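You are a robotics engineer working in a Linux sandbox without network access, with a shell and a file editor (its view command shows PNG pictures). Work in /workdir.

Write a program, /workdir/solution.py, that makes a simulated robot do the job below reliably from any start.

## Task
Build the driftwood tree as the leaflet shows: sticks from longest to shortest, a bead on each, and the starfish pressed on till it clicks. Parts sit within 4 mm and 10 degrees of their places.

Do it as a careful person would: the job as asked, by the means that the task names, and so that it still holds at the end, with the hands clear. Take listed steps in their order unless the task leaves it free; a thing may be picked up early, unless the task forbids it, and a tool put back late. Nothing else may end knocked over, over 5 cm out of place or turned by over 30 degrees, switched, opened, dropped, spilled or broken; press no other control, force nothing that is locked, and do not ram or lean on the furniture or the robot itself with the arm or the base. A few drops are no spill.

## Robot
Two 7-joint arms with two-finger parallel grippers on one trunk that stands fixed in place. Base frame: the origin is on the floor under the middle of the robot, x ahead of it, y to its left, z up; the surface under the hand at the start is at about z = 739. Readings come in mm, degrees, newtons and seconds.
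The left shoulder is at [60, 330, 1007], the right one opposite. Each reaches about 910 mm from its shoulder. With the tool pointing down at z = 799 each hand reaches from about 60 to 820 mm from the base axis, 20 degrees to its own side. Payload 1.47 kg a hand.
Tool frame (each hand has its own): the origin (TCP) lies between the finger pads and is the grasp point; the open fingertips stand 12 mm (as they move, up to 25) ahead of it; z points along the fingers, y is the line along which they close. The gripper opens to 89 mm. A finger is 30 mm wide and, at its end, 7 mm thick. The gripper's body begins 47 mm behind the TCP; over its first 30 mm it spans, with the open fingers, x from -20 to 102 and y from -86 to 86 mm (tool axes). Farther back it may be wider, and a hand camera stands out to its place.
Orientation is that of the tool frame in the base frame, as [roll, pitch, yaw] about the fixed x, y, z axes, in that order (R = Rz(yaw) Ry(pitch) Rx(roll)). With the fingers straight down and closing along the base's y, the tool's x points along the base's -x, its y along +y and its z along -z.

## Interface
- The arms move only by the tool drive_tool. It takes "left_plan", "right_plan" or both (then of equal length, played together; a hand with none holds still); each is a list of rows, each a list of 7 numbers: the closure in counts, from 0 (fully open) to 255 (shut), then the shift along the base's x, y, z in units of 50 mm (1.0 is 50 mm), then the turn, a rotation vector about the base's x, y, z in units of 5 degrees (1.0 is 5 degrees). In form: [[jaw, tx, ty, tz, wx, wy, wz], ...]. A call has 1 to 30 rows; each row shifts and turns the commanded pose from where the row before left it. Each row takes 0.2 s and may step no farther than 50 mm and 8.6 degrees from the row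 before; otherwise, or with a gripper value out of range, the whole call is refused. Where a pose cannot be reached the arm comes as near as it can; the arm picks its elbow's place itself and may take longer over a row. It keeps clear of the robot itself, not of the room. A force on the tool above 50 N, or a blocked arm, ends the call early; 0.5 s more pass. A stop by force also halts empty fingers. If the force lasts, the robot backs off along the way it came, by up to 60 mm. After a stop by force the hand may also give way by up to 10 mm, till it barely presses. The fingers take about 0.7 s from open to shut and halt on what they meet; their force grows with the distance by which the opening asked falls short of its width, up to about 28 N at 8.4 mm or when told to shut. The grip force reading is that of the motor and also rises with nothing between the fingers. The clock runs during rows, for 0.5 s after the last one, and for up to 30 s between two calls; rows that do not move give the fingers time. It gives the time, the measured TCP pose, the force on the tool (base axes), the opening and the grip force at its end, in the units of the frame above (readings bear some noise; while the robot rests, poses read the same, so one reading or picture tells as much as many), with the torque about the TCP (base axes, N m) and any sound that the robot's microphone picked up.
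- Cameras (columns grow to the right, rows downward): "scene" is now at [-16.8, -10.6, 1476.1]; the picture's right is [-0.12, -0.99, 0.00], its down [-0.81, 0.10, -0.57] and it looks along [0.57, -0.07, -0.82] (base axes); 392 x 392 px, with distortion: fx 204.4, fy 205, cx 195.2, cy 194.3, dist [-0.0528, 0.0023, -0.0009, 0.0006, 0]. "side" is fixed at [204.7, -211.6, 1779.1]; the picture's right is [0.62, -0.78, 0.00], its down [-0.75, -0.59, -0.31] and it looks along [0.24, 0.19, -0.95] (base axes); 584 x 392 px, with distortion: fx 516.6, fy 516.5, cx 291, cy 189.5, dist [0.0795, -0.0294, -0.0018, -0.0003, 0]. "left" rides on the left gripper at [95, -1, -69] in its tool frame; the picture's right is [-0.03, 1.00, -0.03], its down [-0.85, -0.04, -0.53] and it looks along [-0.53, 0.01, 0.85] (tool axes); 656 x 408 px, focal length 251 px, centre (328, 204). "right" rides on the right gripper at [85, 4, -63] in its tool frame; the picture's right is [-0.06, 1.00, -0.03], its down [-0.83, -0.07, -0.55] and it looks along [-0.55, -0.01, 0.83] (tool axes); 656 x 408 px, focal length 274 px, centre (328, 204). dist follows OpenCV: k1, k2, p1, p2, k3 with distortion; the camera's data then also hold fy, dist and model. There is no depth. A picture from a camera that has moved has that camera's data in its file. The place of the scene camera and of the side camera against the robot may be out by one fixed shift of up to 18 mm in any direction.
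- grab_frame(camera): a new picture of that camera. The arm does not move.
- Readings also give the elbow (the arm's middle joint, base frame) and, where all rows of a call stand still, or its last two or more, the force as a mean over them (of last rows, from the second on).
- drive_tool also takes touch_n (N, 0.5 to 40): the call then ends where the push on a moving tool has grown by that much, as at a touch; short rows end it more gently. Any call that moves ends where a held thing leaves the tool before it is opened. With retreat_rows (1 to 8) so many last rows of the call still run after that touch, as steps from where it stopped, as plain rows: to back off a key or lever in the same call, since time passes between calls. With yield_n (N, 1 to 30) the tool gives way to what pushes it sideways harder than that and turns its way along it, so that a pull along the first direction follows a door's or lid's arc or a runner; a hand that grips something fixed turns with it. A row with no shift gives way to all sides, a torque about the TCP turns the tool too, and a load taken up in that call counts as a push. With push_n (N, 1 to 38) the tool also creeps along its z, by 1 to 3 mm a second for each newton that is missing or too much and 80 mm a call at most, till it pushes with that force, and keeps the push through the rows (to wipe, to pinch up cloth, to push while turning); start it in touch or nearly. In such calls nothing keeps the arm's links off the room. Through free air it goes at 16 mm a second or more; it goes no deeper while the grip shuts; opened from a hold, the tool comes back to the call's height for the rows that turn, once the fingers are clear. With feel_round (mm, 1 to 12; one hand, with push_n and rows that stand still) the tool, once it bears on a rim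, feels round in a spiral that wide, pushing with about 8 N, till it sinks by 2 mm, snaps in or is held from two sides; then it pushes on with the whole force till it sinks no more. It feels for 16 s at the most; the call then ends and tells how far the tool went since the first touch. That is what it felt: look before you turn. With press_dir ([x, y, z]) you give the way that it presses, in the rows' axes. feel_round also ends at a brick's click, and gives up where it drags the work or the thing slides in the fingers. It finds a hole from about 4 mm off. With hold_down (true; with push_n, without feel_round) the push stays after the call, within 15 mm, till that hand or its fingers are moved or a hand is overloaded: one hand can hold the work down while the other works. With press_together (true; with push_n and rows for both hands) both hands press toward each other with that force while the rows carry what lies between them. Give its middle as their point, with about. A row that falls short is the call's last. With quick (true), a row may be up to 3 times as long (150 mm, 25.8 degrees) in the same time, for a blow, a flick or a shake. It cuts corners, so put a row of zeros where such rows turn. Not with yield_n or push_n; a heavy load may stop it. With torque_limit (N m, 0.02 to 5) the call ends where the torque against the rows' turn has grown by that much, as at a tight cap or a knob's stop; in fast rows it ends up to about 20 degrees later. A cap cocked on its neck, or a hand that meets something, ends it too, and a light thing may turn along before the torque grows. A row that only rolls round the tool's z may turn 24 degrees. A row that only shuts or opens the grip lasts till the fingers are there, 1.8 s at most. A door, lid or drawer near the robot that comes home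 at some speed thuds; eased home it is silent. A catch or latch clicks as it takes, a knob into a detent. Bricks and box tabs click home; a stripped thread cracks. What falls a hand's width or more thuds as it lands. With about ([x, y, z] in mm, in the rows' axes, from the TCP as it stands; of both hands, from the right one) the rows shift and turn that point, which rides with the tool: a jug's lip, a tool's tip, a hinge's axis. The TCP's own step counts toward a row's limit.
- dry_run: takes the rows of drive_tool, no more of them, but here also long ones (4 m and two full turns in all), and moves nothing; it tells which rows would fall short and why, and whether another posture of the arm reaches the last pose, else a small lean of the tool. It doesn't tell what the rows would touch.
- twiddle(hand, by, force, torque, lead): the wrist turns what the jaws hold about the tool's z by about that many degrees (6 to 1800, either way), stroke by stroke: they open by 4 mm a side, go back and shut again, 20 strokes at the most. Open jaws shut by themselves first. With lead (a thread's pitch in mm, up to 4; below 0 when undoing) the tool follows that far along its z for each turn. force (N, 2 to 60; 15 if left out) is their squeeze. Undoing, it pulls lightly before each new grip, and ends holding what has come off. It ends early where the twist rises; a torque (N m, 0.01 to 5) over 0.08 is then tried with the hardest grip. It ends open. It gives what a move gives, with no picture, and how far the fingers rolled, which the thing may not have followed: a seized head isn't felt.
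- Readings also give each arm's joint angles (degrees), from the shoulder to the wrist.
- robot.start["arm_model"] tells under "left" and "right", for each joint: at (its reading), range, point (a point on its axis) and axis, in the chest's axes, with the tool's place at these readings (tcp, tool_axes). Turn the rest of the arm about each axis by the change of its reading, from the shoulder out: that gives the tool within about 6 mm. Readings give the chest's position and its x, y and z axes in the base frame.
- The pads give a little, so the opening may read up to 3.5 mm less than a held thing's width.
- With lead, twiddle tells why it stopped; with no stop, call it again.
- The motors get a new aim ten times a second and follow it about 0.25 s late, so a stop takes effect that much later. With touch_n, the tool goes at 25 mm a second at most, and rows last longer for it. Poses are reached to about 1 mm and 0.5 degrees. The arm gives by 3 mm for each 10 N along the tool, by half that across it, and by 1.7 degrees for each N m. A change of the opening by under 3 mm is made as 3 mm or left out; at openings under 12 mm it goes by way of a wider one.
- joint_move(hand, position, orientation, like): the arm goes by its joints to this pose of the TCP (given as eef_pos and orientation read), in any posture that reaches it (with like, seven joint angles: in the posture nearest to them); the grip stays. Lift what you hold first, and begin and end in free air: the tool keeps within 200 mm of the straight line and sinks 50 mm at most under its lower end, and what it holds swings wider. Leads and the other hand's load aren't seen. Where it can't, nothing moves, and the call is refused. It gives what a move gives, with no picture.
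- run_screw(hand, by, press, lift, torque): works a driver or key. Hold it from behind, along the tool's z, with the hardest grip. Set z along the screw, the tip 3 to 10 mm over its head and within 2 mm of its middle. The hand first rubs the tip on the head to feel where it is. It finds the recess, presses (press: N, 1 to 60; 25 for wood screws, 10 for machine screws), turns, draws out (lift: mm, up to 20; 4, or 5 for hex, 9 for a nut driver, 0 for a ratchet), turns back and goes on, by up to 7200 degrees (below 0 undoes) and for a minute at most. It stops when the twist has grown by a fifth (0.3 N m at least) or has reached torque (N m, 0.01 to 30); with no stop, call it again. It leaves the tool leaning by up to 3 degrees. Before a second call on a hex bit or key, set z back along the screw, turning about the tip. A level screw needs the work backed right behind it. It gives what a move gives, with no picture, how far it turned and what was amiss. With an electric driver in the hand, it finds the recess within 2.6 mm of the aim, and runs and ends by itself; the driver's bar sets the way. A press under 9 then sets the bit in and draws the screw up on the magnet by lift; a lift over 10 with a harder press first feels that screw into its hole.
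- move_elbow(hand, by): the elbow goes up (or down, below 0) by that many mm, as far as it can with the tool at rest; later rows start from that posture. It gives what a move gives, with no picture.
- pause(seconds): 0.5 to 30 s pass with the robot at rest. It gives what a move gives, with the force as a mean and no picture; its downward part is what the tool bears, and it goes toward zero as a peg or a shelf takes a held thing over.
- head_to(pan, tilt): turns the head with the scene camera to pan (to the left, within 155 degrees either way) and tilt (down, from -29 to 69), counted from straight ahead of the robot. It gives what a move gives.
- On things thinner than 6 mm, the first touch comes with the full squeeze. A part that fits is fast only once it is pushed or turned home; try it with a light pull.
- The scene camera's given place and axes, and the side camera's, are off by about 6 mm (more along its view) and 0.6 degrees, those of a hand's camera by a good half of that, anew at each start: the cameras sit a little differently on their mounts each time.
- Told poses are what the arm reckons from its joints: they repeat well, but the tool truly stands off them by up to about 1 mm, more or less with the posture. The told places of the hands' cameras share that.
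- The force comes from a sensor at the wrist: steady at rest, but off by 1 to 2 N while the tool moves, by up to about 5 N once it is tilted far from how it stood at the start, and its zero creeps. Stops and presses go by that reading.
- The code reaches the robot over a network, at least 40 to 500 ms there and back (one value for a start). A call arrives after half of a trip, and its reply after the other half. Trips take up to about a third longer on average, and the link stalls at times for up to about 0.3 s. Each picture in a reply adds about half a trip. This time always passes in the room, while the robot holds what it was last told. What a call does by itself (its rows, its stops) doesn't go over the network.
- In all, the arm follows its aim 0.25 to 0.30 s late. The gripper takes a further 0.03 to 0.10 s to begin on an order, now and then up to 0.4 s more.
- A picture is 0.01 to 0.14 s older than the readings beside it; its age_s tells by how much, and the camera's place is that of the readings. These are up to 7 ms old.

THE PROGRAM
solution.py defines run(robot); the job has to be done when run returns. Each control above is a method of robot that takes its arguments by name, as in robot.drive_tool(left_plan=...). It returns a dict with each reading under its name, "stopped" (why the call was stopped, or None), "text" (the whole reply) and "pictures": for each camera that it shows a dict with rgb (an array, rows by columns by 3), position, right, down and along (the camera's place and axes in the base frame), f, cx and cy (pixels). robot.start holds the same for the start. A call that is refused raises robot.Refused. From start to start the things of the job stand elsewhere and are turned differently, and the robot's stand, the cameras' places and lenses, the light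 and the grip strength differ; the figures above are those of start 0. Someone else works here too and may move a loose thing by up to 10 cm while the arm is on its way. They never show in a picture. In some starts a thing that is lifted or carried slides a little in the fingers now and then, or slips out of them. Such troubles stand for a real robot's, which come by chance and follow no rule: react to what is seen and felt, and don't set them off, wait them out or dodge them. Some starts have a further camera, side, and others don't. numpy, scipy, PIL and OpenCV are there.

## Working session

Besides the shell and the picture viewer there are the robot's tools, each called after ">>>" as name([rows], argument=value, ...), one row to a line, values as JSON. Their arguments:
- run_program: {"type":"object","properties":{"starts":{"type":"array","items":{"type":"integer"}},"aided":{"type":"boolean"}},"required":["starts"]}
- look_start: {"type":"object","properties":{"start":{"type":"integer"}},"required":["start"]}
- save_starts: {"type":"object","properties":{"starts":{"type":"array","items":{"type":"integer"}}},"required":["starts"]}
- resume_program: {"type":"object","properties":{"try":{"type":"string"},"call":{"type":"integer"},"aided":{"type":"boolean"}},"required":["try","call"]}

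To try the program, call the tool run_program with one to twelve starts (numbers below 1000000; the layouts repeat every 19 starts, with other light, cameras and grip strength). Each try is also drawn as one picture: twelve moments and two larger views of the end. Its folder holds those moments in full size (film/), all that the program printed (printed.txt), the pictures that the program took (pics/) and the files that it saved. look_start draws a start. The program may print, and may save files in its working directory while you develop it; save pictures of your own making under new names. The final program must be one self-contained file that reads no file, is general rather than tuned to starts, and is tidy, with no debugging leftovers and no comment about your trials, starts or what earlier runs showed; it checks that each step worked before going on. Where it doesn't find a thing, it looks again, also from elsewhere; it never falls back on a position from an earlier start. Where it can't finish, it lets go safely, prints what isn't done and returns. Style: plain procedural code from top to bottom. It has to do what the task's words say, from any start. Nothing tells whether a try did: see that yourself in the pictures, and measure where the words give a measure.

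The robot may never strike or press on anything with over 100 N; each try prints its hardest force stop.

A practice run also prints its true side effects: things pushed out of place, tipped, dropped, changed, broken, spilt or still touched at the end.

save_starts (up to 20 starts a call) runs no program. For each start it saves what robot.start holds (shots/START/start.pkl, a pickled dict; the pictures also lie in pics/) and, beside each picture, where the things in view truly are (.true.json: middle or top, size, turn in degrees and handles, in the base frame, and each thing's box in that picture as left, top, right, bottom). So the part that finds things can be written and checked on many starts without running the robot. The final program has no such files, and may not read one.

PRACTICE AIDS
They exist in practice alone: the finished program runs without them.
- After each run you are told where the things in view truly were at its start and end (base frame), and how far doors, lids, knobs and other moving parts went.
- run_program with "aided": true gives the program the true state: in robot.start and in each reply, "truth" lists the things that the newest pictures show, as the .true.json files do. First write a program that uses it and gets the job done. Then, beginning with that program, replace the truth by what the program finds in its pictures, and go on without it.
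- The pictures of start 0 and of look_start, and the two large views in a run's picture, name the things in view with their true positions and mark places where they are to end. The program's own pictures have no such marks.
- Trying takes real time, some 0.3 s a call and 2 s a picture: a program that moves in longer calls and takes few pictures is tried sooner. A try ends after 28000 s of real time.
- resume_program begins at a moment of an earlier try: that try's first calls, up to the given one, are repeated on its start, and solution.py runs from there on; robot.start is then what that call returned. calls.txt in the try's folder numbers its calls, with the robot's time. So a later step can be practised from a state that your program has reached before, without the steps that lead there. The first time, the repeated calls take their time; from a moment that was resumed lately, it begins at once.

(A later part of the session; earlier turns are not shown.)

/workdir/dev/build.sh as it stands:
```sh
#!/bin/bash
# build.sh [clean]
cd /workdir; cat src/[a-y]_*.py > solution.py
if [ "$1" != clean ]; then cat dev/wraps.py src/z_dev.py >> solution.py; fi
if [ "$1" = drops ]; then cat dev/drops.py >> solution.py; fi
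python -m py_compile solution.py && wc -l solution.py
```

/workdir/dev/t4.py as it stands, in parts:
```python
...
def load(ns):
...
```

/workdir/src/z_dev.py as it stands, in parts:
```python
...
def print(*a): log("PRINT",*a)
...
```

>>> run_program(starts=[121,122,123,124,125,126,127,128,129,130])

```text
start 121: the program ran to its end; ended at 1016 s after 582 calls; force stops 0; side effects: none; picture: runs/051_start121/film.png
truly, at the start (base frame, mm): stone tree base middle [535.0, 101.0, 852.0], turned -86.0 degrees; driftwood stick middle [487.0, 344.0, 739.0], turned -95.0 degrees; sea glass bead middle [426.0, -37.0, 737.0], turned -58.0 degrees; driftwood stick middle [372.0, 331.0, 739.0], turned -7.0 degrees; sea glass bead middle [312.0, 191.0, 737.0], turned -20.0 degrees; driftwood stick middle [622.0, -96.0, 739.0], turned 106.0 degrees; sea glass bead middle [378.0, 224.0, 737.0], turned -94.0 degrees; driftwood stick middle [649.0, 369.0, 739.0], turned 164.0 degrees; sea glass bead middle [373.0, -82.0, 737.0], turned -108.0 degrees; driftwood stick middle [423.0, 70.0, 739.0], turned 118.0 degrees; sea glass bead middle [410.0, -123.0, 737.0], turned -52.0 degrees; driftwood stick middle [356.0, -15.0, 739.0], turned -12.0 degrees; sea glass bead middle [484.0, -115.0, 737.0], turned -56.0 degrees; driftwood stick middle [572.0, 255.0, 739.0], turned -128.0 degrees; sea glass bead middle [372.0, -146.0, 737.0], turned -9.0 degrees; starfish topper middle [577.0, -114.0, 779.0], turned -121.0 degrees
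truly, at the end (base frame, mm): stone tree base middle [535.0, 101.0, 852.0], turned -86.0 degrees; driftwood stick middle [535.0, 100.0, 776.0], turned -85.0 degrees; sea glass bead middle [535.0, 101.0, 790.0], turned -11.0 degrees; driftwood stick middle [535.0, 101.0, 803.0], turned -62.0 degrees; sea glass bead middle [535.0, 101.0, 817.0], turned -49.0 degrees; driftwood stick middle [535.0, 101.0, 830.0], turned 75.0 degrees; sea glass bead middle [535.0, 101.0, 844.0], turned -109.0 degrees; driftwood stick middle [535.0, 101.0, 857.0], turned 108.0 degrees; sea glass bead middle [535.0, 100.0, 870.0], turned -78.0 degrees; driftwood stick middle [535.0, 100.0, 884.0], turned 73.0 degrees; sea glass bead middle [535.0, 100.0, 897.0], turned -68.0 degrees; driftwood stick middle [535.0, 100.0, 911.0], turned -70.0 degrees; sea glass bead middle [535.0, 100.0, 925.0], turned -41.0 degrees; driftwood stick middle [535.0, 100.0, 938.0], turned -86.0 degrees; sea glass bead middle [535.0, 100.0, 952.0], turned 20.0 degrees; starfish topper middle [535.0, 101.0, 994.0], turned -86.0 degrees
The tree is built.

start 122: the program ran to its end; ended at 1063 s after 622 calls; force stops 0; side effects: none; picture: runs/051_start122/film.png
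truly, at the start (base frame, mm): stone tree base middle [462.0, 175.0, 858.0], turned -160.0 degrees; driftwood stick middle [326.0, 272.0, 739.0], turned -87.0 degrees; sea glass bead middle [364.0, 102.0, 737.0], turned -124.0 degrees; driftwood stick middle [267.0, 273.0, 739.0], turned 89.0 degrees; sea glass bead middle [734.0, -63.0, 737.0], turned -32.0 degrees; driftwood stick middle [570.0, -22.0, 739.0], turned -100.0 degrees; sea glass bead middle [346.0, -96.0, 737.0], turned -133.0 degrees; driftwood stick middle [550.0, 428.0, 739.0], turned -78.0 degrees; sea glass bead middle [610.0, 173.0, 737.0], turned 67.0 degrees; driftwood stick middle [393.0, 346.0, 739.0], turned -93.0 degrees; sea glass bead middle [395.0, 26.0, 737.0], turned -65.0 degrees; driftwood stick middle [465.0, 13.0, 739.0], turned -130.0 degrees; sea glass bead middle [389.0, -92.0, 737.0], turned 173.0 degrees; driftwood stick middle [587.0, 238.0, 739.0], turned -97.0 degrees; sea glass bead middle [323.0, -41.0, 737.0], turned -131.0 degrees; starfish topper middle [500.0, -91.0, 781.0], turned 31.0 degrees
truly, at the end (base frame, mm): stone tree base middle [462.0, 175.0, 858.0], turned -160.0 degrees; driftwood stick middle [461.0, 175.0, 778.0], turned -160.0 degrees; sea glass bead middle [462.0, 175.0, 792.0], turned -138.0 degrees; driftwood stick middle [461.0, 175.0, 806.0], turned 44.0 degrees; sea glass bead middle [461.0, 175.0, 905.0], turned -62.0 degrees; driftwood stick middle [462.0, 175.0, 835.0], turned -179.0 degrees; sea glass bead middle [462.0, 175.0, 933.0], turned -59.0 degrees; driftwood stick middle [461.0, 175.0, 863.0], turned -146.0 degrees; sea glass bead middle [461.0, 175.0, 962.0], turned 38.0 degrees; driftwood stick middle [461.0, 175.0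, 891.0], turned -1.0 degrees; sea glass bead middle [462.0, 175.0, 821.0], turned -94.0 degrees; driftwood stick middle [462.0, 175.0, 919.0], turned -145.0 degrees; sea glass bead middle [462.0, 175.0, 849.0], turned -129.0 degrees; driftwood stick middle [462.0, 175.0, 948.0], turned 20.0 degrees; sea glass bead middle [461.0, 175.0, 877.0], turned -177.0 degrees; starfish topper middle [462.0, 175.0, 1006.0], turned 20.0 degrees
The tree is built.

start 123: the program ran to its end; ended at 1233 s after 694 calls; force stops 0; side effects: none; picture: runs/051_start123/film.png
truly, at the start (base frame, mm): stone tree base middle [467.0, 77.0, 876.0], turned -110.0 degrees; driftwood stick middle [454.0, 302.0, 746.0], turned -88.0 degrees; sea glass bead middle [385.0, -112.0, 743.0], turned 38.0 degrees; driftwood stick middle [617.0, -28.0, 746.0], turned -76.0 degrees; sea glass bead middle [350.0, -180.0, 743.0], turned -7.0 degrees; driftwood stick middle [602.0, 311.0, 746.0], turned -94.0 degrees; sea glass bead middle [474.0, -208.0, 743.0], turned 55.0 degrees; driftwood stick middle [351.0, 150.0, 746.0], turned 92.0 degrees; sea glass bead middle [375.0, -43.0, 743.0], turned 106.0 degrees; driftwood stick middle [574.0, -65.0, 746.0], turned -83.0 degrees; sea glass bead middle [330.0, -127.0, 743.0], turned -118.0 degrees; driftwood stick middle [308.0, 362.0, 746.0], turned 153.0 degrees; sea glass bead middle [462.0, -27.0, 743.0], turned -114.0 degrees; driftwood stick middle [544.0, 221.0, 746.0], turned -106.0 degrees; sea glass bead middle [353.0, 30.0, 743.0], turned 120.0 degrees; starfish topper middle [483.0, -133.0, 792.0], turned -80.0 degrees
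truly, at the end (base frame, mm): stone tree base middle [467.0, 77.0, 876.0], turned -110.0 degrees; driftwood stick middle [467.0, 78.0, 789.0], turned -112.0 degrees; sea glass bead middle [467.0, 78.0, 804.0], turned 27.0 degrees; driftwood stick middle [466.0, 77.0, 820.0], turned 92.0 degrees; sea glass bead middle [467.0, 77.0, 835.0], turned 8.0 degrees; driftwood stick middle [467.0, 77.0, 850.0], turned 50.0 degrees; sea glass bead middle [467.0, 77.0, 866.0], turned 46.0 degrees; driftwood stick middle [467.0, 78.0, 881.0], turned 82.0 degrees; sea glass bead middle [467.0, 77.0, 897.0], turned 61.0 degrees; driftwood stick middle [467.0, 77.0, 912.0], turned -133.0 degrees; sea glass bead middle [468.0, 78.0, 928.0], turned -87.0 degrees; driftwood stick middle [467.0, 77.0, 943.0], turned 84.0 degrees; sea glass bead middle [468.0, 77.0, 959.0], turned -99.0 degrees; driftwood stick middle [467.0, 77.0, 974.0], turned -112.0 degrees; sea glass bead middle [468.0, 77.0, 990.0], turned 104.0 degrees; starfish topper middle [467.0, 77.0, 1038.0], turned -110.0 degrees
The tree is built.

start 124: the program ran to its end; ended at 1177 s after 626 calls; force stops 0; side effects: none; picture: runs/051_start124/film.png
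truly, at the start (base frame, mm): stone tree base middle [517.0, -43.0, 873.0], turned -106.0 degrees; driftwood stick middle [339.0, 198.0, 745.0], turned -88.0 degrees; sea glass bead middle [455.0, -170.0, 742.0], turned -180.0 degrees; driftwood stick middle [622.0, -185.0, 745.0], turned -91.0 degrees; sea glass bead middle [394.0, -172.0, 742.0], turned -21.0 degrees; driftwood stick middle [477.0, 195.0, 745.0], turned 84.0 degrees; sea glass bead middle [355.0, -214.0, 742.0], turned -127.0 degrees; driftwood stick middle [583.0, 252.0, 745.0], turned 86.0 degrees; sea glass bead middle [465.0, -227.0, 742.0], turned -37.0 degrees; driftwood stick middle [308.0, -54.0, 745.0], turned 130.0 degrees; sea glass bead middle [611.0, 7.0, 742.0], turned 77.0 degrees; driftwood stick middle [411.0, -34.0, 745.0], turned -87.0 degrees; sea glass bead middle [333.0, -256.0, 742.0], turned 170.0 degrees; driftwood stick middle [391.0, 153.0, 745.0], turned 80.0 degrees; sea glass bead middle [424.0, -137.0, 742.0], turned 37.0 degrees; starfish topper middle [511.0, -245.0, 790.0], turned 171.0 degrees
truly, at the end (base frame, mm): stone tree base middle [517.0, -43.0, 873.0], turned -106.0 degrees; driftwood stick middle [518.0, -44.0, 787.0], turned -106.0 degrees; sea glass bead middle [518.0, -43.0, 986.0], turned 179.0 degrees; driftwood stick middle [517.0, -44.0, 817.0], turned -82.0 degrees; sea glass bead middle [517.0, -44.0, 833.0], turned -82.0 degrees; driftwood stick middle [517.0, -44.0, 848.0], turned -125.0 degrees; sea glass bead middle [518.0, -43.0, 955.0], turned -103.0 degrees; driftwood stick middle [517.0, -43.0, 878.0], turned 88.0 degrees; sea glass bead middle [517.0, -44.0, 802.0], turned -48.0 degrees; driftwood stick middle [517.0, -43.0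, 909.0], turned 52.0 degrees; sea glass bead middle [517.0, -43.0, 924.0], turned 122.0 degrees; driftwood stick middle [518.0, -43.0, 940.0], turned -90.0 degrees; sea glass bead middle [517.0, -44.0, 863.0], turned -144.0 degrees; driftwood stick middle [517.0, -44.0, 970.0], turned 74.0 degrees; sea glass bead middle [517.0, -43.0, 894.0], turned -23.0 degrees; starfish topper middle [517.0, -43.0, 1033.0], turned -107.0 degrees
Setback: the fingers are empty.
The tree is built.

start 125: the program ran to its end; ended at 1187 s after 798 calls; force stops 0; side effects: none; picture: runs/051_start125/film.png
truly, at the start (base frame, mm): stone tree base middle [620.0, 84.0, 879.0], turned -69.0 degrees; driftwood stick middle [721.0, 305.0, 753.0], turned 85.0 degrees; sea glass bead middle [449.0, -133.0, 750.0], turned 108.0 degrees; driftwood stick middle [442.0, 217.0, 753.0], turned -90.0 degrees; sea glass bead middle [392.0, -106.0, 750.0], turned -147.0 degrees; driftwood stick middle [612.0, 302.0, 753.0], turned 99.0 degrees; sea glass bead middle [459.0, -204.0, 750.0], turned 7.0 degrees; driftwood stick middle [655.0, -164.0, 753.0], turned 107.0 degrees; sea glass bead middle [705.0, 11.0, 750.0], turned 59.0 degrees; driftwood stick middle [520.0, 235.0, 753.0], turned -90.0 degrees; sea glass bead middle [503.0, 111.0, 750.0], turned -86.0 degrees; driftwood stick middle [464.0, 20.0, 753.0], turned -88.0 degrees; sea glass bead middle [498.0, -190.0, 750.0], turned 58.0 degrees; driftwood stick middle [529.0, -76.0, 753.0], turned 4.0 degrees; sea glass bead middle [400.0, -5.0, 750.0], turned 102.0 degrees; starfish topper middle [594.0, -189.0, 798.0], turned 64.0 degrees
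truly, at the end (base frame, mm): stone tree base middle [620.0, 84.0, 879.0], turned -69.0 degrees; driftwood stick middle [620.0, 85.0, 794.0], turned -68.0 degrees; sea glass bead middle [619.0, 84.0, 810.0], turned 122.0 degrees; driftwood stick middle [619.0, 84.0, 825.0], turned -43.0 degrees; sea glass bead middle [619.0, 84.0, 840.0], turned -118.0 degrees; driftwood stick middle [619.0, 84.0, 855.0], turned 94.0 degrees; sea glass bead middle [619.0, 84.0, 870.0], turned 13.0 degrees; driftwood stick middle [619.0, 84.0, 885.0], turned -53.0 degrees; sea glass bead middle [619.0, 84.0, 900.0], turned 42.0 degrees; driftwood stick middle [620.0, 85.0, 915.0], turned -89.0 degrees; sea glass bead middle [620.0, 84.0, 930.0], turned -85.0 degrees; driftwood stick middle [619.0, 85.0, 945.0], turned -52.0 degrees; sea glass bead middle [620.0, 85.0, 960.0], turned 72.0 degrees; driftwood stick middle [620.0, 84.0, 976.0], turned -68.0 degrees; sea glass bead middle [620.0, 84.0, 991.0], turned 117.0 degrees; starfish topper middle [620.0, 84.0, 1038.0], turned -68.0 degrees
Setback: the fingers are empty.
Setback: the next part is not in sight.
Setback: the fingers are empty.
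Setback: the next part is not in sight.
The tree is built.

start 126: the program ran to its end; ended at 958 s after 630 calls; force stops 0; side effects: none; picture: runs/051_start126/film.png
truly, at the start (base frame, mm): stone tree base middle [524.0, -56.0, 862.0], turned -115.0 degrees; driftwood stick middle [559.0, 148.0, 741.0], turned -104.0 degrees; sea glass bead middle [606.0, -149.0, 739.0], turned 140.0 degrees; driftwood stick middle [419.0, 186.0, 741.0], turned 36.0 degrees; sea glass bead middle [391.0, 55.0, 739.0], turned 141.0 degrees; driftwood stick middle [666.0, 90.0, 741.0], turned 64.0 degrees; sea glass bead middle [489.0, 111.0, 739.0], turned -141.0 degrees; driftwood stick middle [613.0, -225.0, 741.0], turned -147.0 degrees; sea glass bead middle [333.0, -158.0, 739.0], turned 49.0 degrees; driftwood stick middle [402.0, -287.0, 741.0], turned -168.0 degrees; sea glass bead middle [355.0, -46.0, 739.0], turned -71.0 degrees; driftwood stick middle [796.0, 214.0, 741.0], turned 24.0 degrees; sea glass bead middle [649.0, -81.0, 739.0], turned 13.0 degrees; driftwood stick middle [383.0, 7.0, 741.0], turned -168.0 degrees; sea glass bead middle [416.0, -101.0, 739.0], turned 101.0 degrees; starfish topper middle [463.0, -188.0, 784.0], turned 38.0 degrees
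truly, at the end (base frame, mm): stone tree base middle [524.0, -56.0, 862.0], turned -115.0 degrees; driftwood stick middle [524.0, -56.0, 781.0], turned 64.0 degrees; sea glass bead middle [524.0, -56.0, 969.0], turned 80.0 degrees; driftwood stick middle [524.0, -55.0, 810.0], turned -91.0 degrees; sea glass bead middle [524.0, -55.0, 911.0], turned 96.0 degrees; driftwood stick middle [524.0, -56.0, 839.0], turned -134.0 degrees; sea glass bead middle [524.0, -56.0, 853.0], turned -141.0 degrees; driftwood stick middle [524.0, -56.0, 868.0], turned -102.0 degrees; sea glass bead middle [523.0, -55.0, 796.0], turned 81.0 degrees; driftwood stick middle [524.0, -56.0, 896.0], turned -137.0 degrees; sea glass bead middle [524.0, -55.0, 824.0], turned -2.0 degrees; driftwood stick middle [524.0, -55.0, 925.0], turned -100.0 degrees; sea glass bead middle [524.0, -55.0, 940.0], turned -31.0 degrees; driftwood stick middle [524.0, -56.0, 954.0], turned -116.0 degrees; sea glass bead middle [524.0, -55.0, 882.0], turned 72.0 degrees; starfish topper middle [524.0, -56.0, 1014.0], turned 64.0 degrees
The tree is built.

start 127: the program ran to its end; ended at 899 s after 582 calls; force stops 0; side effects: none; picture: runs/051_start127/film.png
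truly, at the start (base frame, mm): stone tree base middle [532.0, -32.0, 862.0], turned -80.0 degrees; driftwood stick middle [331.0, 162.0, 739.0], turned -103.0 degrees; sea glass bead middle [655.0, -127.0, 737.0], turned 19.0 degrees; driftwood stick middle [660.0, 142.0, 739.0], turned 86.0 degrees; sea glass bead middle [351.0, 6.0, 737.0], turned 152.0 degrees; driftwood stick middle [511.0, 191.0, 739.0], turned -89.0 degrees; sea glass bead middle [392.0, -80.0, 737.0], turned 148.0 degrees; driftwood stick middle [401.0, 114.0, 739.0], turned 79.0 degrees; sea glass bead middle [413.0, -135.0, 737.0], turned -52.0 degrees; driftwood stick middle [628.0, -243.0, 739.0], turned 71.0 degrees; sea glass bead middle [303.0, -163.0, 737.0], turned -42.0 degrees; driftwood stick middle [590.0, 165.0, 739.0], turned 76.0 degrees; sea glass bead middle [430.0, -254.0, 737.0], turned -162.0 degrees; driftwood stick middle [521.0, -183.0, 739.0], turned 178.0 degrees; sea glass bead middle [458.0, -301.0, 737.0], turned 129.0 degrees; starfish topper middle [514.0, -312.0, 783.0], turned -155.0 degrees
truly, at the end (base frame, mm): stone tree base middle [532.0, -32.0, 862.0], turned -80.0 degrees; driftwood stick middle [533.0, -32.0, 780.0], turned -79.0 degrees; sea glass bead middle [532.0, -31.0, 971.0], turned 17.0 degrees; driftwood stick middle [532.0, -31.0, 809.0], turned 125.0 degrees; sea glass bead middle [532.0, -31.0, 912.0], turned 114.0 degrees; driftwood stick middle [532.0, -32.0, 838.0], turned 82.0 degrees; sea glass bead middle [532.0, -32.0, 941.0], turned 149.0 degrees; driftwood stick middle [533.0, -32.0, 868.0], turned 116.0 degrees; sea glass bead middle [532.0, -32.0, 794.0], turned -28.0 degrees; driftwood stick middle [532.0, -31.0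, 897.0], turned 80.0 degrees; sea glass bead middle [532.0, -32.0, 824.0], turned 4.0 degrees; driftwood stick middle [532.0, -31.0, 926.0], turned 117.0 degrees; sea glass bead middle [532.0, -32.0, 853.0], turned -122.0 degrees; driftwood stick middle [532.0, -31.0, 956.0], turned 101.0 degrees; sea glass bead middle [532.0, -32.0, 882.0], turned 154.0 degrees; starfish topper middle [532.0, -32.0, 1016.0], turned -78.0 degrees
The tree is built.

start 128: the program ran to its end; ended at 907 s after 594 calls; force stops 0; side effects: none; picture: runs/051_start128/film.png
truly, at the start (base frame, mm): stone tree base middle [404.0, 60.0, 866.0], turned 111.0 degrees; driftwood stick middle [342.0, 236.0, 752.0], turned -100.0 degrees; sea glass bead middle [414.0, -182.0, 750.0], turned -90.0 degrees; driftwood stick middle [507.0, 266.0, 752.0], turned -72.0 degrees; sea glass bead middle [515.0, -213.0, 750.0], turned -179.0 degrees; driftwood stick middle [720.0, 328.0, 752.0], turned 10.0 degrees; sea glass bead middle [443.0, -225.0, 750.0], turned 137.0 degrees; driftwood stick middle [625.0, -160.0, 752.0], turned -92.0 degrees; sea glass bead middle [424.0, -36.0, 750.0], turned 127.0 degrees; driftwood stick middle [590.0, 118.0, 752.0], turned -45.0 degrees; sea glass bead middle [316.0, -44.0, 750.0], turned -20.0 degrees; driftwood stick middle [402.0, 199.0, 752.0], turned 108.0 degrees; sea glass bead middle [574.0, -10.0, 750.0], turned -127.0 degrees; driftwood stick middle [581.0, 301.0, 752.0], turned 18.0 degrees; sea glass bead middle [343.0, -170.0, 750.0], turned 15.0 degrees; starfish topper middle [450.0, -99.0, 793.0], turned 159.0 degrees
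truly, at the end (base frame, mm): stone tree base middle [404.0, 61.0, 866.0], turned 111.0 degrees; driftwood stick middle [404.0, 61.0, 790.0], turned -70.0 degrees; sea glass bead middle [404.0, 60.0, 967.0], turned -135.0 degrees; driftwood stick middle [404.0, 61.0, 817.0], turned -46.0 degrees; sea glass bead middle [404.0, 61.0, 831.0], turned -164.0 degrees; driftwood stick middle [404.0, 61.0, 844.0], turned -88.0 degrees; sea glass bead middle [403.0, 61.0, 858.0], turned 92.0 degrees; driftwood stick middle [404.0, 61.0, 871.0], turned -56.0 degrees; sea glass bead middle [404.0, 61.0, 885.0], turned 82.0 degrees; driftwood stick middle [403.0, 61.0, 898.0], turned -91.0 degrees; sea glass bead middle [403.0, 61.0, 912.0], turned -16.0 degrees; driftwood stick middle [404.0, 60.0, 926.0], turned 126.0 degrees; sea glass bead middle [404.0, 61.0, 939.0], turned -157.0 degrees; driftwood stick middle [404.0, 60.0, 953.0], turned -70.0 degrees; sea glass bead middle [404.0, 61.0, 803.0], turned 1.0 degrees; starfish topper middle [404.0, 61.0, 1009.0], turned 110.0 degrees
The tree is built.

start 129: the program ran to its end; ended at 1232 s after 680 calls; force stops 0; side effects: none; picture: runs/051_start129/film.png
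truly, at the start (base frame, mm): stone tree base middle [424.0, -20.0, 877.0], turned 17.0 degrees; driftwood stick middle [348.0, 213.0, 756.0], turned 81.0 degrees; sea glass bead middle [420.0, -164.0, 754.0], turned 160.0 degrees; driftwood stick middle [473.0, 231.0, 756.0], turned 101.0 degrees; sea glass bead middle [286.0, -34.0, 754.0], turned 157.0 degrees; driftwood stick middle [470.0, -228.0, 756.0], turned 3.0 degrees; sea glass bead middle [550.0, -9.0, 754.0], turned -21.0 degrees; driftwood stick middle [556.0, 226.0, 756.0], turned -66.0 degrees; sea glass bead middle [364.0, -253.0, 754.0], turned 143.0 degrees; driftwood stick middle [254.0, 114.0, 756.0], turned -103.0 degrees; sea glass bead middle [371.0, -312.0, 754.0], turned -98.0 degrees; driftwood stick middle [556.0, -118.0, 756.0], turned -26.0 degrees; sea glass bead middle [381.0, -156.0, 754.0], turned 53.0 degrees; driftwood stick middle [287.0, -175.0, 756.0], turned 119.0 degrees; sea glass bead middle [338.0, -98.0, 754.0], turned -6.0 degrees; starfish topper middle [644.0, -283.0, 799.0], turned -98.0 degrees
truly, at the end (base frame, mm): stone tree base middle [424.0, -20.0, 877.0], turned 17.0 degrees; driftwood stick middle [423.0, -20.0, 796.0], turned 18.0 degrees; sea glass bead middle [423.0, -21.0, 810.0], turned 100.0 degrees; driftwood stick middle [424.0, -21.0, 825.0], turned -138.0 degrees; sea glass bead middle [424.0, -21.0, 926.0], turned 140.0 degrees; driftwood stick middle [424.0, -21.0, 854.0], turned -1.0 degrees; sea glass bead middle [424.0, -20.0, 955.0], turned 26.0 degrees; driftwood stick middle [424.0, -21.0, 883.0], turned 32.0 degrees; sea glass bead middle [424.0, -21.0, 897.0], turned 127.0 degrees; driftwood stick middle [424.0, -20.0, 911.0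], turned 176.0 degrees; sea glass bead middle [423.0, -21.0, 839.0], turned -101.0 degrees; driftwood stick middle [424.0, -21.0, 940.0], turned 34.0 degrees; sea glass bead middle [424.0, -21.0, 868.0], turned 35.0 degrees; driftwood stick middle [424.0, -20.0, 969.0], turned -162.0 degrees; sea glass bead middle [424.0, -21.0, 984.0], turned -111.0 degrees; starfish topper middle [424.0, -20.0, 1029.0], turned -162.0 degrees
Setback: the fingers are empty.
Setback: no hand can get at the next bead.
The tree is built.

start 130: the program ran to its end; ended at 1022 s after 595 calls; force stops 0; side effects: none; picture: runs/051_start130/film.png
truly, at the start (base frame, mm): stone tree base middle [513.0, -99.0, 861.0], turned 69.0 degrees; driftwood stick middle [495.0, 114.0, 747.0], turned -111.0 degrees; sea glass bead middle [385.0, -73.0, 745.0], turned 71.0 degrees; driftwood stick middle [560.0, -290.0, 747.0], turned -90.0 degrees; sea glass bead middle [333.0, -115.0, 745.0], turned -98.0 degrees; driftwood stick middle [613.0, 102.0, 747.0], turned -86.0 degrees; sea glass bead middle [616.0, -127.0, 745.0], turned -137.0 degrees; driftwood stick middle [447.0, 115.0, 747.0], turned 69.0 degrees; sea glass bead middle [296.0, -36.0, 745.0], turned 124.0 degrees; driftwood stick middle [349.0, 62.0, 747.0], turned 86.0 degrees; sea glass bead middle [583.0, -420.0, 745.0], turned 85.0 degrees; driftwood stick middle [564.0, 80.0, 747.0], turned -72.0 degrees; sea glass bead middle [344.0, -382.0, 745.0], turned 5.0 degrees; driftwood stick middle [306.0, -244.0, 747.0], turned -59.0 degrees; sea glass bead middle [380.0, -272.0, 745.0], turned 164.0 degrees; starfish topper middle [496.0, -306.0, 787.0], turned -102.0 degrees
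truly, at the end (base frame, mm): stone tree base middle [513.0, -99.0, 861.0], turned 69.0 degrees; driftwood stick middle [513.0, -100.0, 784.0], turned -111.0 degrees; sea glass bead middle [514.0, -99.0, 879.0], turned 71.0 degrees; driftwood stick middle [513.0, -99.0, 811.0], turned -86.0 degrees; sea glass bead middle [513.0, -99.0, 825.0], turned -66.0 degrees; driftwood stick middle [513.0, -99.0, 838.0], turned 50.0 degrees; sea glass bead middle [513.0, -99.0, 933.0], turned 178.0 degrees; driftwood stick middle [513.0, -99.0, 865.0], turned 83.0 degrees; sea glass bead middle [513.0, -100.0, 960.0], turned 169.0 degrees; driftwood stick middle [513.0, -99.0, 892.0], turned 48.0 degrees; sea glass bead middle [513.0, -100.0, 906.0], turned 118.0 degrees; driftwood stick middle [513.0, -99.0, 920.0], turned -95.0 degrees; sea glass bead middle [513.0, -99.0, 852.0], turned 36.0 degrees; driftwood stick middle [514.0, -99.0, 947.0], turned -110.0 degrees; sea glass bead middle [513.0, -99.0, 798.0], turned 180.0 degrees; starfish topper middle [513.0, -99.0, 1003.0], turned -111.0 degrees
The tree is built.
```

```bash
cd /workdir; ls runs/051_start125 runs/051_start125/film; ls runs/051_start125/pics | head -20; ls runs/051_start125/pics | wc -l; for s in 124 125 129; do echo == $s; grep -n -i "thud\|left the tool" runs/051_start$s/calls.txt | cut -c1-250; done; head -5 runs/051_start125/calls.txt | cut -c1-300
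```

```text
runs/051_start125:
calls.txt
film
film.png
pics
printed.txt
solution.py

runs/051_start125/film:
00_0s.png
01_39s.png
02_82s.png
03_140s.png
04_204s.png
05_291s.png
06_400s.png
07_553s.png
08_721s.png
09_890s.png
10_1041s.png
11_1187s.png
000_left.json
000_left.png
000_right.json
000_right.png
000_scene.json
000_scene.png
000_side.json
000_side.png
007_left.json
007_left.png
011_left.json
011_left.png
014_left.json
014_left.png
018_left.json
018_left.png
023_right.json
023_right.png
026_right.json
026_right.png
184
== 124
== 125
== 129
1 1.2 s drive_tool
2 2.4 s drive_tool
3 5.4 s joint_move
4 6.9 s joint_move
5 7.9 s pause
```

View /workdir/runs/051_start125/film.png

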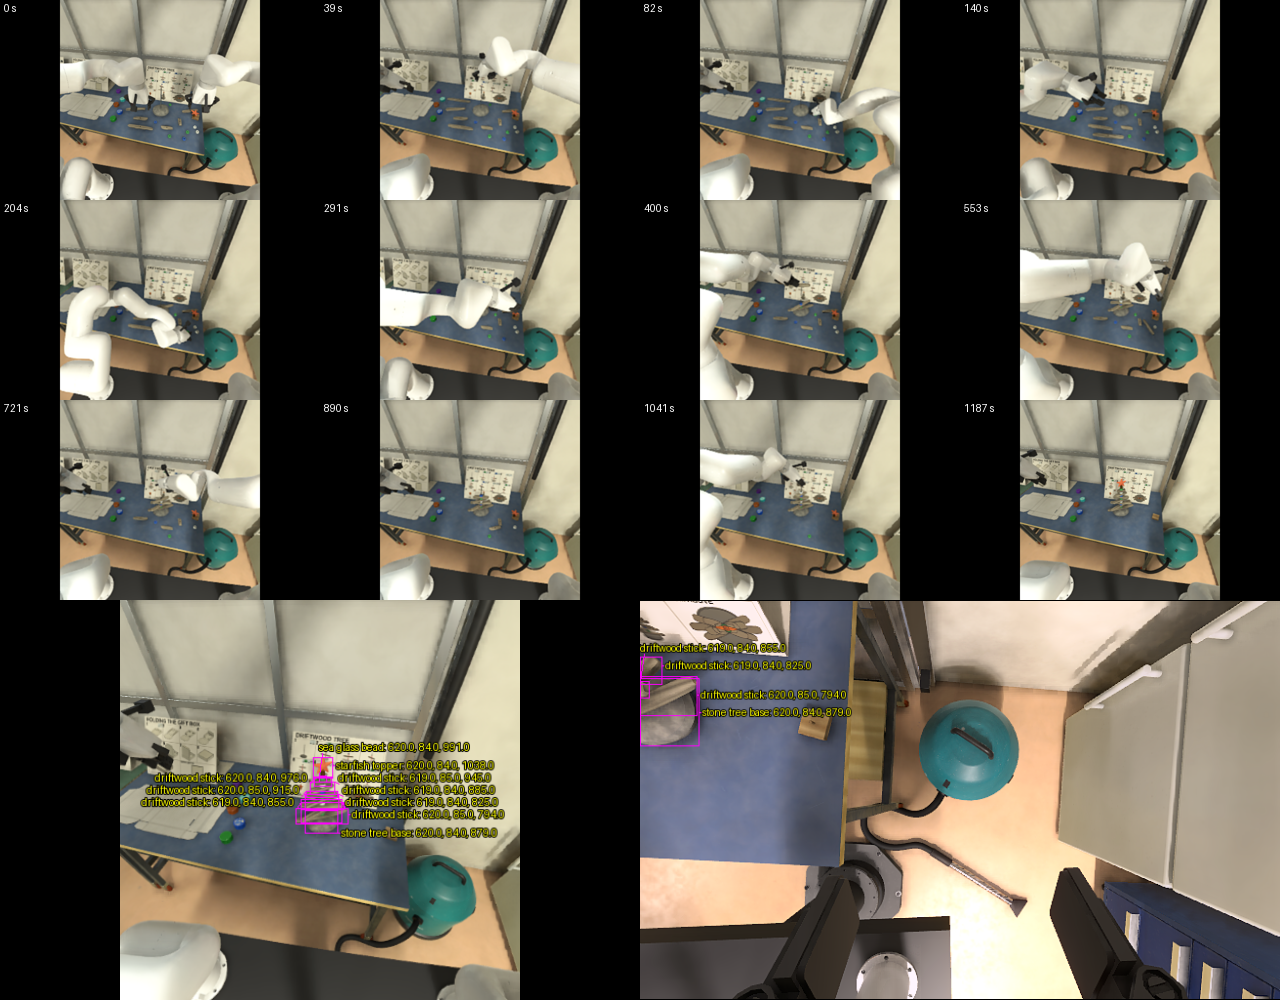

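```bash
cd /workdir && for s in 124 125 129; do echo == $s; awk '{$1="";$2="";$3="";print}' runs/051_start$s/calls.txt | sort | uniq -c | cut -c1-200; done; python - <<'E'
import json,glob
for s in (124,125,129):
    print(s, ' '.join('%s:%d'%(f.split('/')[-1].split('_')[0]+f.split('_')[-1][0], json.load(open(f))['position'][2]) for f in sorted(glob.glob(f'/workdir/runs/051_start{s}/pics/*t.json'))))
E
```

```text
== 124
    358    drive_tool
     19    dry_run
     63    grab_frame
     49    joint_move
    137    pause
== 125
    436    drive_tool
     26    dry_run
     88    grab_frame
     77    joint_move
    171    pause
== 129
    361    drive_tool
     36    dry_run
     71    grab_frame
     68    joint_move
    141    pause
124 000l:1066 000r:1058 007l:1218 011l:1234 015l:1228 018l:1228 023r:1219 027r:1235 031r:1229 034r:1230 038r:1217 042r:1223 050l:949 076l:1216 084r:959 098r:1184 102r:1184 122l:959 136l:1181 140l:1182 158r:959 171r:1181 174r:1181 191r:960 205r:1181 208r:1181 234l:950 255l:1216 262r:959 275r:1182 278r:1180 295l:959 308l:1180 311l:1180 327l:950 347l:1217 352l:959 365l:1180 368l:1179 385l:959 398l:1179 401l:1179 419r:958 434r:1217 440l:957 452l:1177 456l:1177 473r:959 487r:1178 490r:1179 517l:957 529l:1178 532l:1177 548l:958 560l:1177 563l:1178 579l:956 591l:1178 595l:1178 611r:960 623r:1180 627r:1180 643r:986 653r:1187 656r:1186
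125 000l:1069 000r:1101 007l:1217 011l:1231 014l:1226 018l:1226 023r:1220 026r:1235 030r:1230 033r:1229 037r:1222 041r:1226 047r:961 071r:1221 078l:916 102r:1221 109l:964 124l:1184 127l:1184 146l:964 159l:1183 163l:1183 180l:964 193l:1182 196l:1183 213l:965 227l:1182 230l:1182 247l:958 268l:1218 274l:964 286l:1183 290l:1182 312l:964 325l:1182 328l:1182 345r:961 365r:1221 372l:965 388l:1219 393l:1219 396l:1210 399l:1224 402l:1219 405l:1219 409r:1212 412r:1226 415r:1221 419r:1222 452r:1221 458l:966 472l:1183 475l:1182 492r:968 504r:1186 508r:1185 525l:964 539l:1180 542l:1181 557l:964 570l:1181 573l:1181 589l:963 604l:1218 607l:1209 610l:1224 613l:1219 616l:1218 621r:1212 624r:1227 627r:1222 630r:1222 655l:1219 660l:964 674l:1182 677l:1182 692l:964 705l:1182 708l:1182 724l:964 737l:1181 740l:1180 757l:963 769l:1180 772l:1181 792r:989 808r:1232 814l:976 824l:1189 827l:1188
129 000l:1162 000r:1074 007l:1213 011l:1227 015l:1222 018l:1222 023r:1221 027r:1237 031r:1232 034r:1232 038r:1216 042r:1221 048r:966 068r:1216 074r:949 098r:1215 104r:974 120r:1182 123r:1181 142l:963 156l:1170 159l:1170 178l:957 199l:1206 206r:973 219r:1179 222r:1180 239l:963 254l:1170 257l:1169 274l:964 287l:1170 290l:1169 314r:973 327r:1180 330r:1179 348l:963 361l:1168 364l:1169 381l:963 393l:1168 397l:1169 414r:973 428r:1177 431r:1177 449l:963 461l:1167 465l:1167 481r:924 501r:1216 506r:972 519r:1177 522r:1177 537r:973 550r:1177 553r:1177 570l:963 582l:1167 585l:1167 634l:1197 637l:1211 640l:1207 643l:1206 648r:1206 652r:1221 655r:1216 658r:1216 664l:963 676l:1167 680l:1168 698r:999 708r:1186 711r:1185
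```

```bash
cd /workdir && dev/build.sh && cat dev/sum.sh dev/lr.sh; df -h /workdir | tail -1
```

```text
1706 solution.py
#!/bin/bash
# sum.sh RUN : outcome of each start
for d in $(ls -dv /workdir/runs/$1_start*); do echo "== ${d##*start}: asides $(grep -c '>lay_aside' $d/log.txt) dry $(grep -c DRY $d/log.txt) refused $(grep -c REFUSED $d/log.txt)"; grep -e PRINT -e JUDGE -e Traceback -e Error -e "END real" -e "-> False" -e "is_on_tree" $d/log.txt | sed 's/PRINT //' | cut -c1-170 | head -${2:-14}; grep -o -e "^[0-9]* .*leant[^']*" -e "^[0-9]* .*thud" $d/log.txt | sed -E 's/ F .*\{//' | head -4; done
#!/bin/bash
# lr.sh DIR from to
awk -v a=$2 -v b=$3 '$1>=a && $1<=b' runs/$1/log.txt | sed -E 's/ \([-0-9]+ [-0-9]+ [-0-9]+ [-0-9]+ [-0-9 ]+\) el [0-9]+//; s/stopped in row ([0-9]+) \([a-z]+ hand\): the force on the tool changed.*much?/TOUCH\1/; s/stopped in row ([0-9]+) \([a-z]+ hand\): the force on the tool changed by as mu?/TOUCH\1/; s/  +/ /g; s/,//g' | cut -c1-${4:-200}
/dev/vda        252G  6.6G   75G   9% /
```

>>> run_program(starts=[124,125,129], aided=true)

```text
start 124: the program ran to its end; ended at 1105 s after 587 calls; force stops 0; side effects: none; picture: runs/052_start124/film.png
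truly, at the start (base frame, mm): stone tree base middle [517.0, -43.0, 873.0], turned -106.0 degrees; driftwood stick middle [339.0, 198.0, 745.0], turned -88.0 degrees; sea glass bead middle [455.0, -170.0, 742.0], turned -180.0 degrees; driftwood stick middle [622.0, -185.0, 745.0], turned -91.0 degrees; sea glass bead middle [394.0, -172.0, 742.0], turned -21.0 degrees; driftwood stick middle [477.0, 195.0, 745.0], turned 84.0 degrees; sea glass bead middle [355.0, -214.0, 742.0], turned -127.0 degrees; driftwood stick middle [583.0, 252.0, 745.0], turned 86.0 degrees; sea glass bead middle [465.0, -227.0, 742.0], turned -37.0 degrees; driftwood stick middle [308.0, -54.0, 745.0], turned 130.0 degrees; sea glass bead middle [611.0, 7.0, 742.0], turned 77.0 degrees; driftwood stick middle [411.0, -34.0, 745.0], turned -87.0 degrees; sea glass bead middle [333.0, -256.0, 742.0], turned 170.0 degrees; driftwood stick middle [391.0, 153.0, 745.0], turned 80.0 degrees; sea glass bead middle [424.0, -137.0, 742.0], turned 37.0 degrees; starfish topper middle [511.0, -245.0, 790.0], turned 171.0 degrees
truly, at the end (base frame, mm): stone tree base middle [517.0, -43.0, 873.0], turned -106.0 degrees; driftwood stick middle [517.0, -44.0, 787.0], turned -107.0 degrees; sea glass bead middle [516.0, -44.0, 986.0], turned 180.0 degrees; driftwood stick middle [516.0, -44.0, 817.0], turned -83.0 degrees; sea glass bead middle [517.0, -44.0, 924.0], turned -1.0 degrees; driftwood stick middle [517.0, -43.0, 848.0], turned -125.0 degrees; sea glass bead middle [517.0, -43.0, 955.0], turned -112.0 degrees; driftwood stick middle [517.0, -44.0, 878.0], turned -93.0 degrees; sea glass bead middle [516.0, -43.0, 802.0], turned -48.0 degrees; driftwood stick middle [518.0, -44.0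, 909.0], turned 52.0 degrees; sea glass bead middle [517.0, -44.0, 833.0], turned 178.0 degrees; driftwood stick middle [517.0, -43.0, 940.0], turned -91.0 degrees; sea glass bead middle [517.0, -43.0, 863.0], turned -140.0 degrees; driftwood stick middle [517.0, -44.0, 970.0], turned 74.0 degrees; sea glass bead middle [517.0, -44.0, 894.0], turned 97.0 degrees; starfish topper middle [517.0, -43.0, 1033.0], turned -107.0 degrees

start 125: the program ran to its end; ended at 968 s after 640 calls; force stops 0; side effects: none; picture: runs/052_start125/film.png
truly, at the start (base frame, mm): stone tree base middle [620.0, 84.0, 879.0], turned -69.0 degrees; driftwood stick middle [721.0, 305.0, 753.0], turned 85.0 degrees; sea glass bead middle [449.0, -133.0, 750.0], turned 108.0 degrees; driftwood stick middle [442.0, 217.0, 753.0], turned -90.0 degrees; sea glass bead middle [392.0, -106.0, 750.0], turned -147.0 degrees; driftwood stick middle [612.0, 302.0, 753.0], turned 99.0 degrees; sea glass bead middle [459.0, -204.0, 750.0], turned 7.0 degrees; driftwood stick middle [655.0, -164.0, 753.0], turned 107.0 degrees; sea glass bead middle [705.0, 11.0, 750.0], turned 59.0 degrees; driftwood stick middle [520.0, 235.0, 753.0], turned -90.0 degrees; sea glass bead middle [503.0, 111.0, 750.0], turned -86.0 degrees; driftwood stick middle [464.0, 20.0, 753.0], turned -88.0 degrees; sea glass bead middle [498.0, -190.0, 750.0], turned 58.0 degrees; driftwood stick middle [529.0, -76.0, 753.0], turned 4.0 degrees; sea glass bead middle [400.0, -5.0, 750.0], turned 102.0 degrees; starfish topper middle [594.0, -189.0, 798.0], turned 64.0 degrees
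truly, at the end (base frame, mm): stone tree base middle [620.0, 84.0, 879.0], turned -68.0 degrees; driftwood stick middle [620.0, 85.0, 794.0], turned -69.0 degrees; sea glass bead middle [619.0, 85.0, 810.0], turned 123.0 degrees; driftwood stick middle [619.0, 85.0, 825.0], turned -44.0 degrees; sea glass bead middle [619.0, 84.0, 840.0], turned -119.0 degrees; driftwood stick middle [619.0, 84.0, 855.0], turned 93.0 degrees; sea glass bead middle [619.0, 85.0, 870.0], turned -8.0 degrees; driftwood stick middle [619.0, 84.0, 885.0], turned -53.0 degrees; sea glass bead middle [620.0, 84.0, 900.0], turned 44.0 degrees; driftwood stick middle [620.0, 85.0, 915.0], turned -74.0 degrees; sea glass bead middle [620.0, 84.0, 930.0], turned -85.0 degrees; driftwood stick middle [620.0, 84.0, 945.0], turned -52.0 degrees; sea glass bead middle [620.0, 85.0, 960.0], turned 71.0 degrees; driftwood stick middle [620.0, 84.0, 976.0], turned -68.0 degrees; sea glass bead middle [620.0, 85.0, 991.0], turned 117.0 degrees; starfish topper middle [620.0, 84.0, 1038.0], turned -68.0 degrees

start 129: the program ran to its end; ended at 1160 s after 639 calls; force stops 0; side effects: none; picture: runs/052_start129/film.png
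truly, at the start (base frame, mm): stone tree base middle [424.0, -20.0, 877.0], turned 17.0 degrees; driftwood stick middle [348.0, 213.0, 756.0], turned 81.0 degrees; sea glass bead middle [420.0, -164.0, 754.0], turned 160.0 degrees; driftwood stick middle [473.0, 231.0, 756.0], turned 101.0 degrees; sea glass bead middle [286.0, -34.0, 754.0], turned 157.0 degrees; driftwood stick middle [470.0, -228.0, 756.0], turned 3.0 degrees; sea glass bead middle [550.0, -9.0, 754.0], turned -21.0 degrees; driftwood stick middle [556.0, 226.0, 756.0], turned -66.0 degrees; sea glass bead middle [364.0, -253.0, 754.0], turned 143.0 degrees; driftwood stick middle [254.0, 114.0, 756.0], turned -103.0 degrees; sea glass bead middle [371.0, -312.0, 754.0], turned -98.0 degrees; driftwood stick middle [556.0, -118.0, 756.0], turned -26.0 degrees; sea glass bead middle [381.0, -156.0, 754.0], turned 53.0 degrees; driftwood stick middle [287.0, -175.0, 756.0], turned 119.0 degrees; sea glass bead middle [338.0, -98.0, 754.0], turned -6.0 degrees; starfish topper middle [644.0, -283.0, 799.0], turned -98.0 degrees
truly, at the end (base frame, mm): stone tree base middle [424.0, -21.0, 877.0], turned 17.0 degrees; driftwood stick middle [424.0, -21.0, 796.0], turned 18.0 degrees; sea glass bead middle [423.0, -20.0, 984.0], turned 99.0 degrees; driftwood stick middle [423.0, -21.0, 825.0], turned -137.0 degrees; sea glass bead middle [424.0, -21.0, 926.0], turned 137.0 degrees; driftwood stick middle [423.0, -21.0, 854.0], turned 0.0 degrees; sea glass bead middle [423.0, -21.0, 868.0], turned 26.0 degrees; driftwood stick middle [423.0, -21.0, 883.0], turned 33.0 degrees; sea glass bead middle [423.0, -21.0, 897.0], turned 128.0 degrees; driftwood stick middle [424.0, -20.0, 911.0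], turned 177.0 degrees; sea glass bead middle [423.0, -21.0, 839.0], turned -102.0 degrees; driftwood stick middle [424.0, -21.0, 940.0], turned 34.0 degrees; sea glass bead middle [424.0, -21.0, 955.0], turned -38.0 degrees; driftwood stick middle [424.0, -21.0, 969.0], turned -162.0 degrees; sea glass bead middle [423.0, -20.0, 810.0], turned -19.0 degrees; starfish topper middle [424.0, -21.0, 1029.0], turned -162.0 degrees
```

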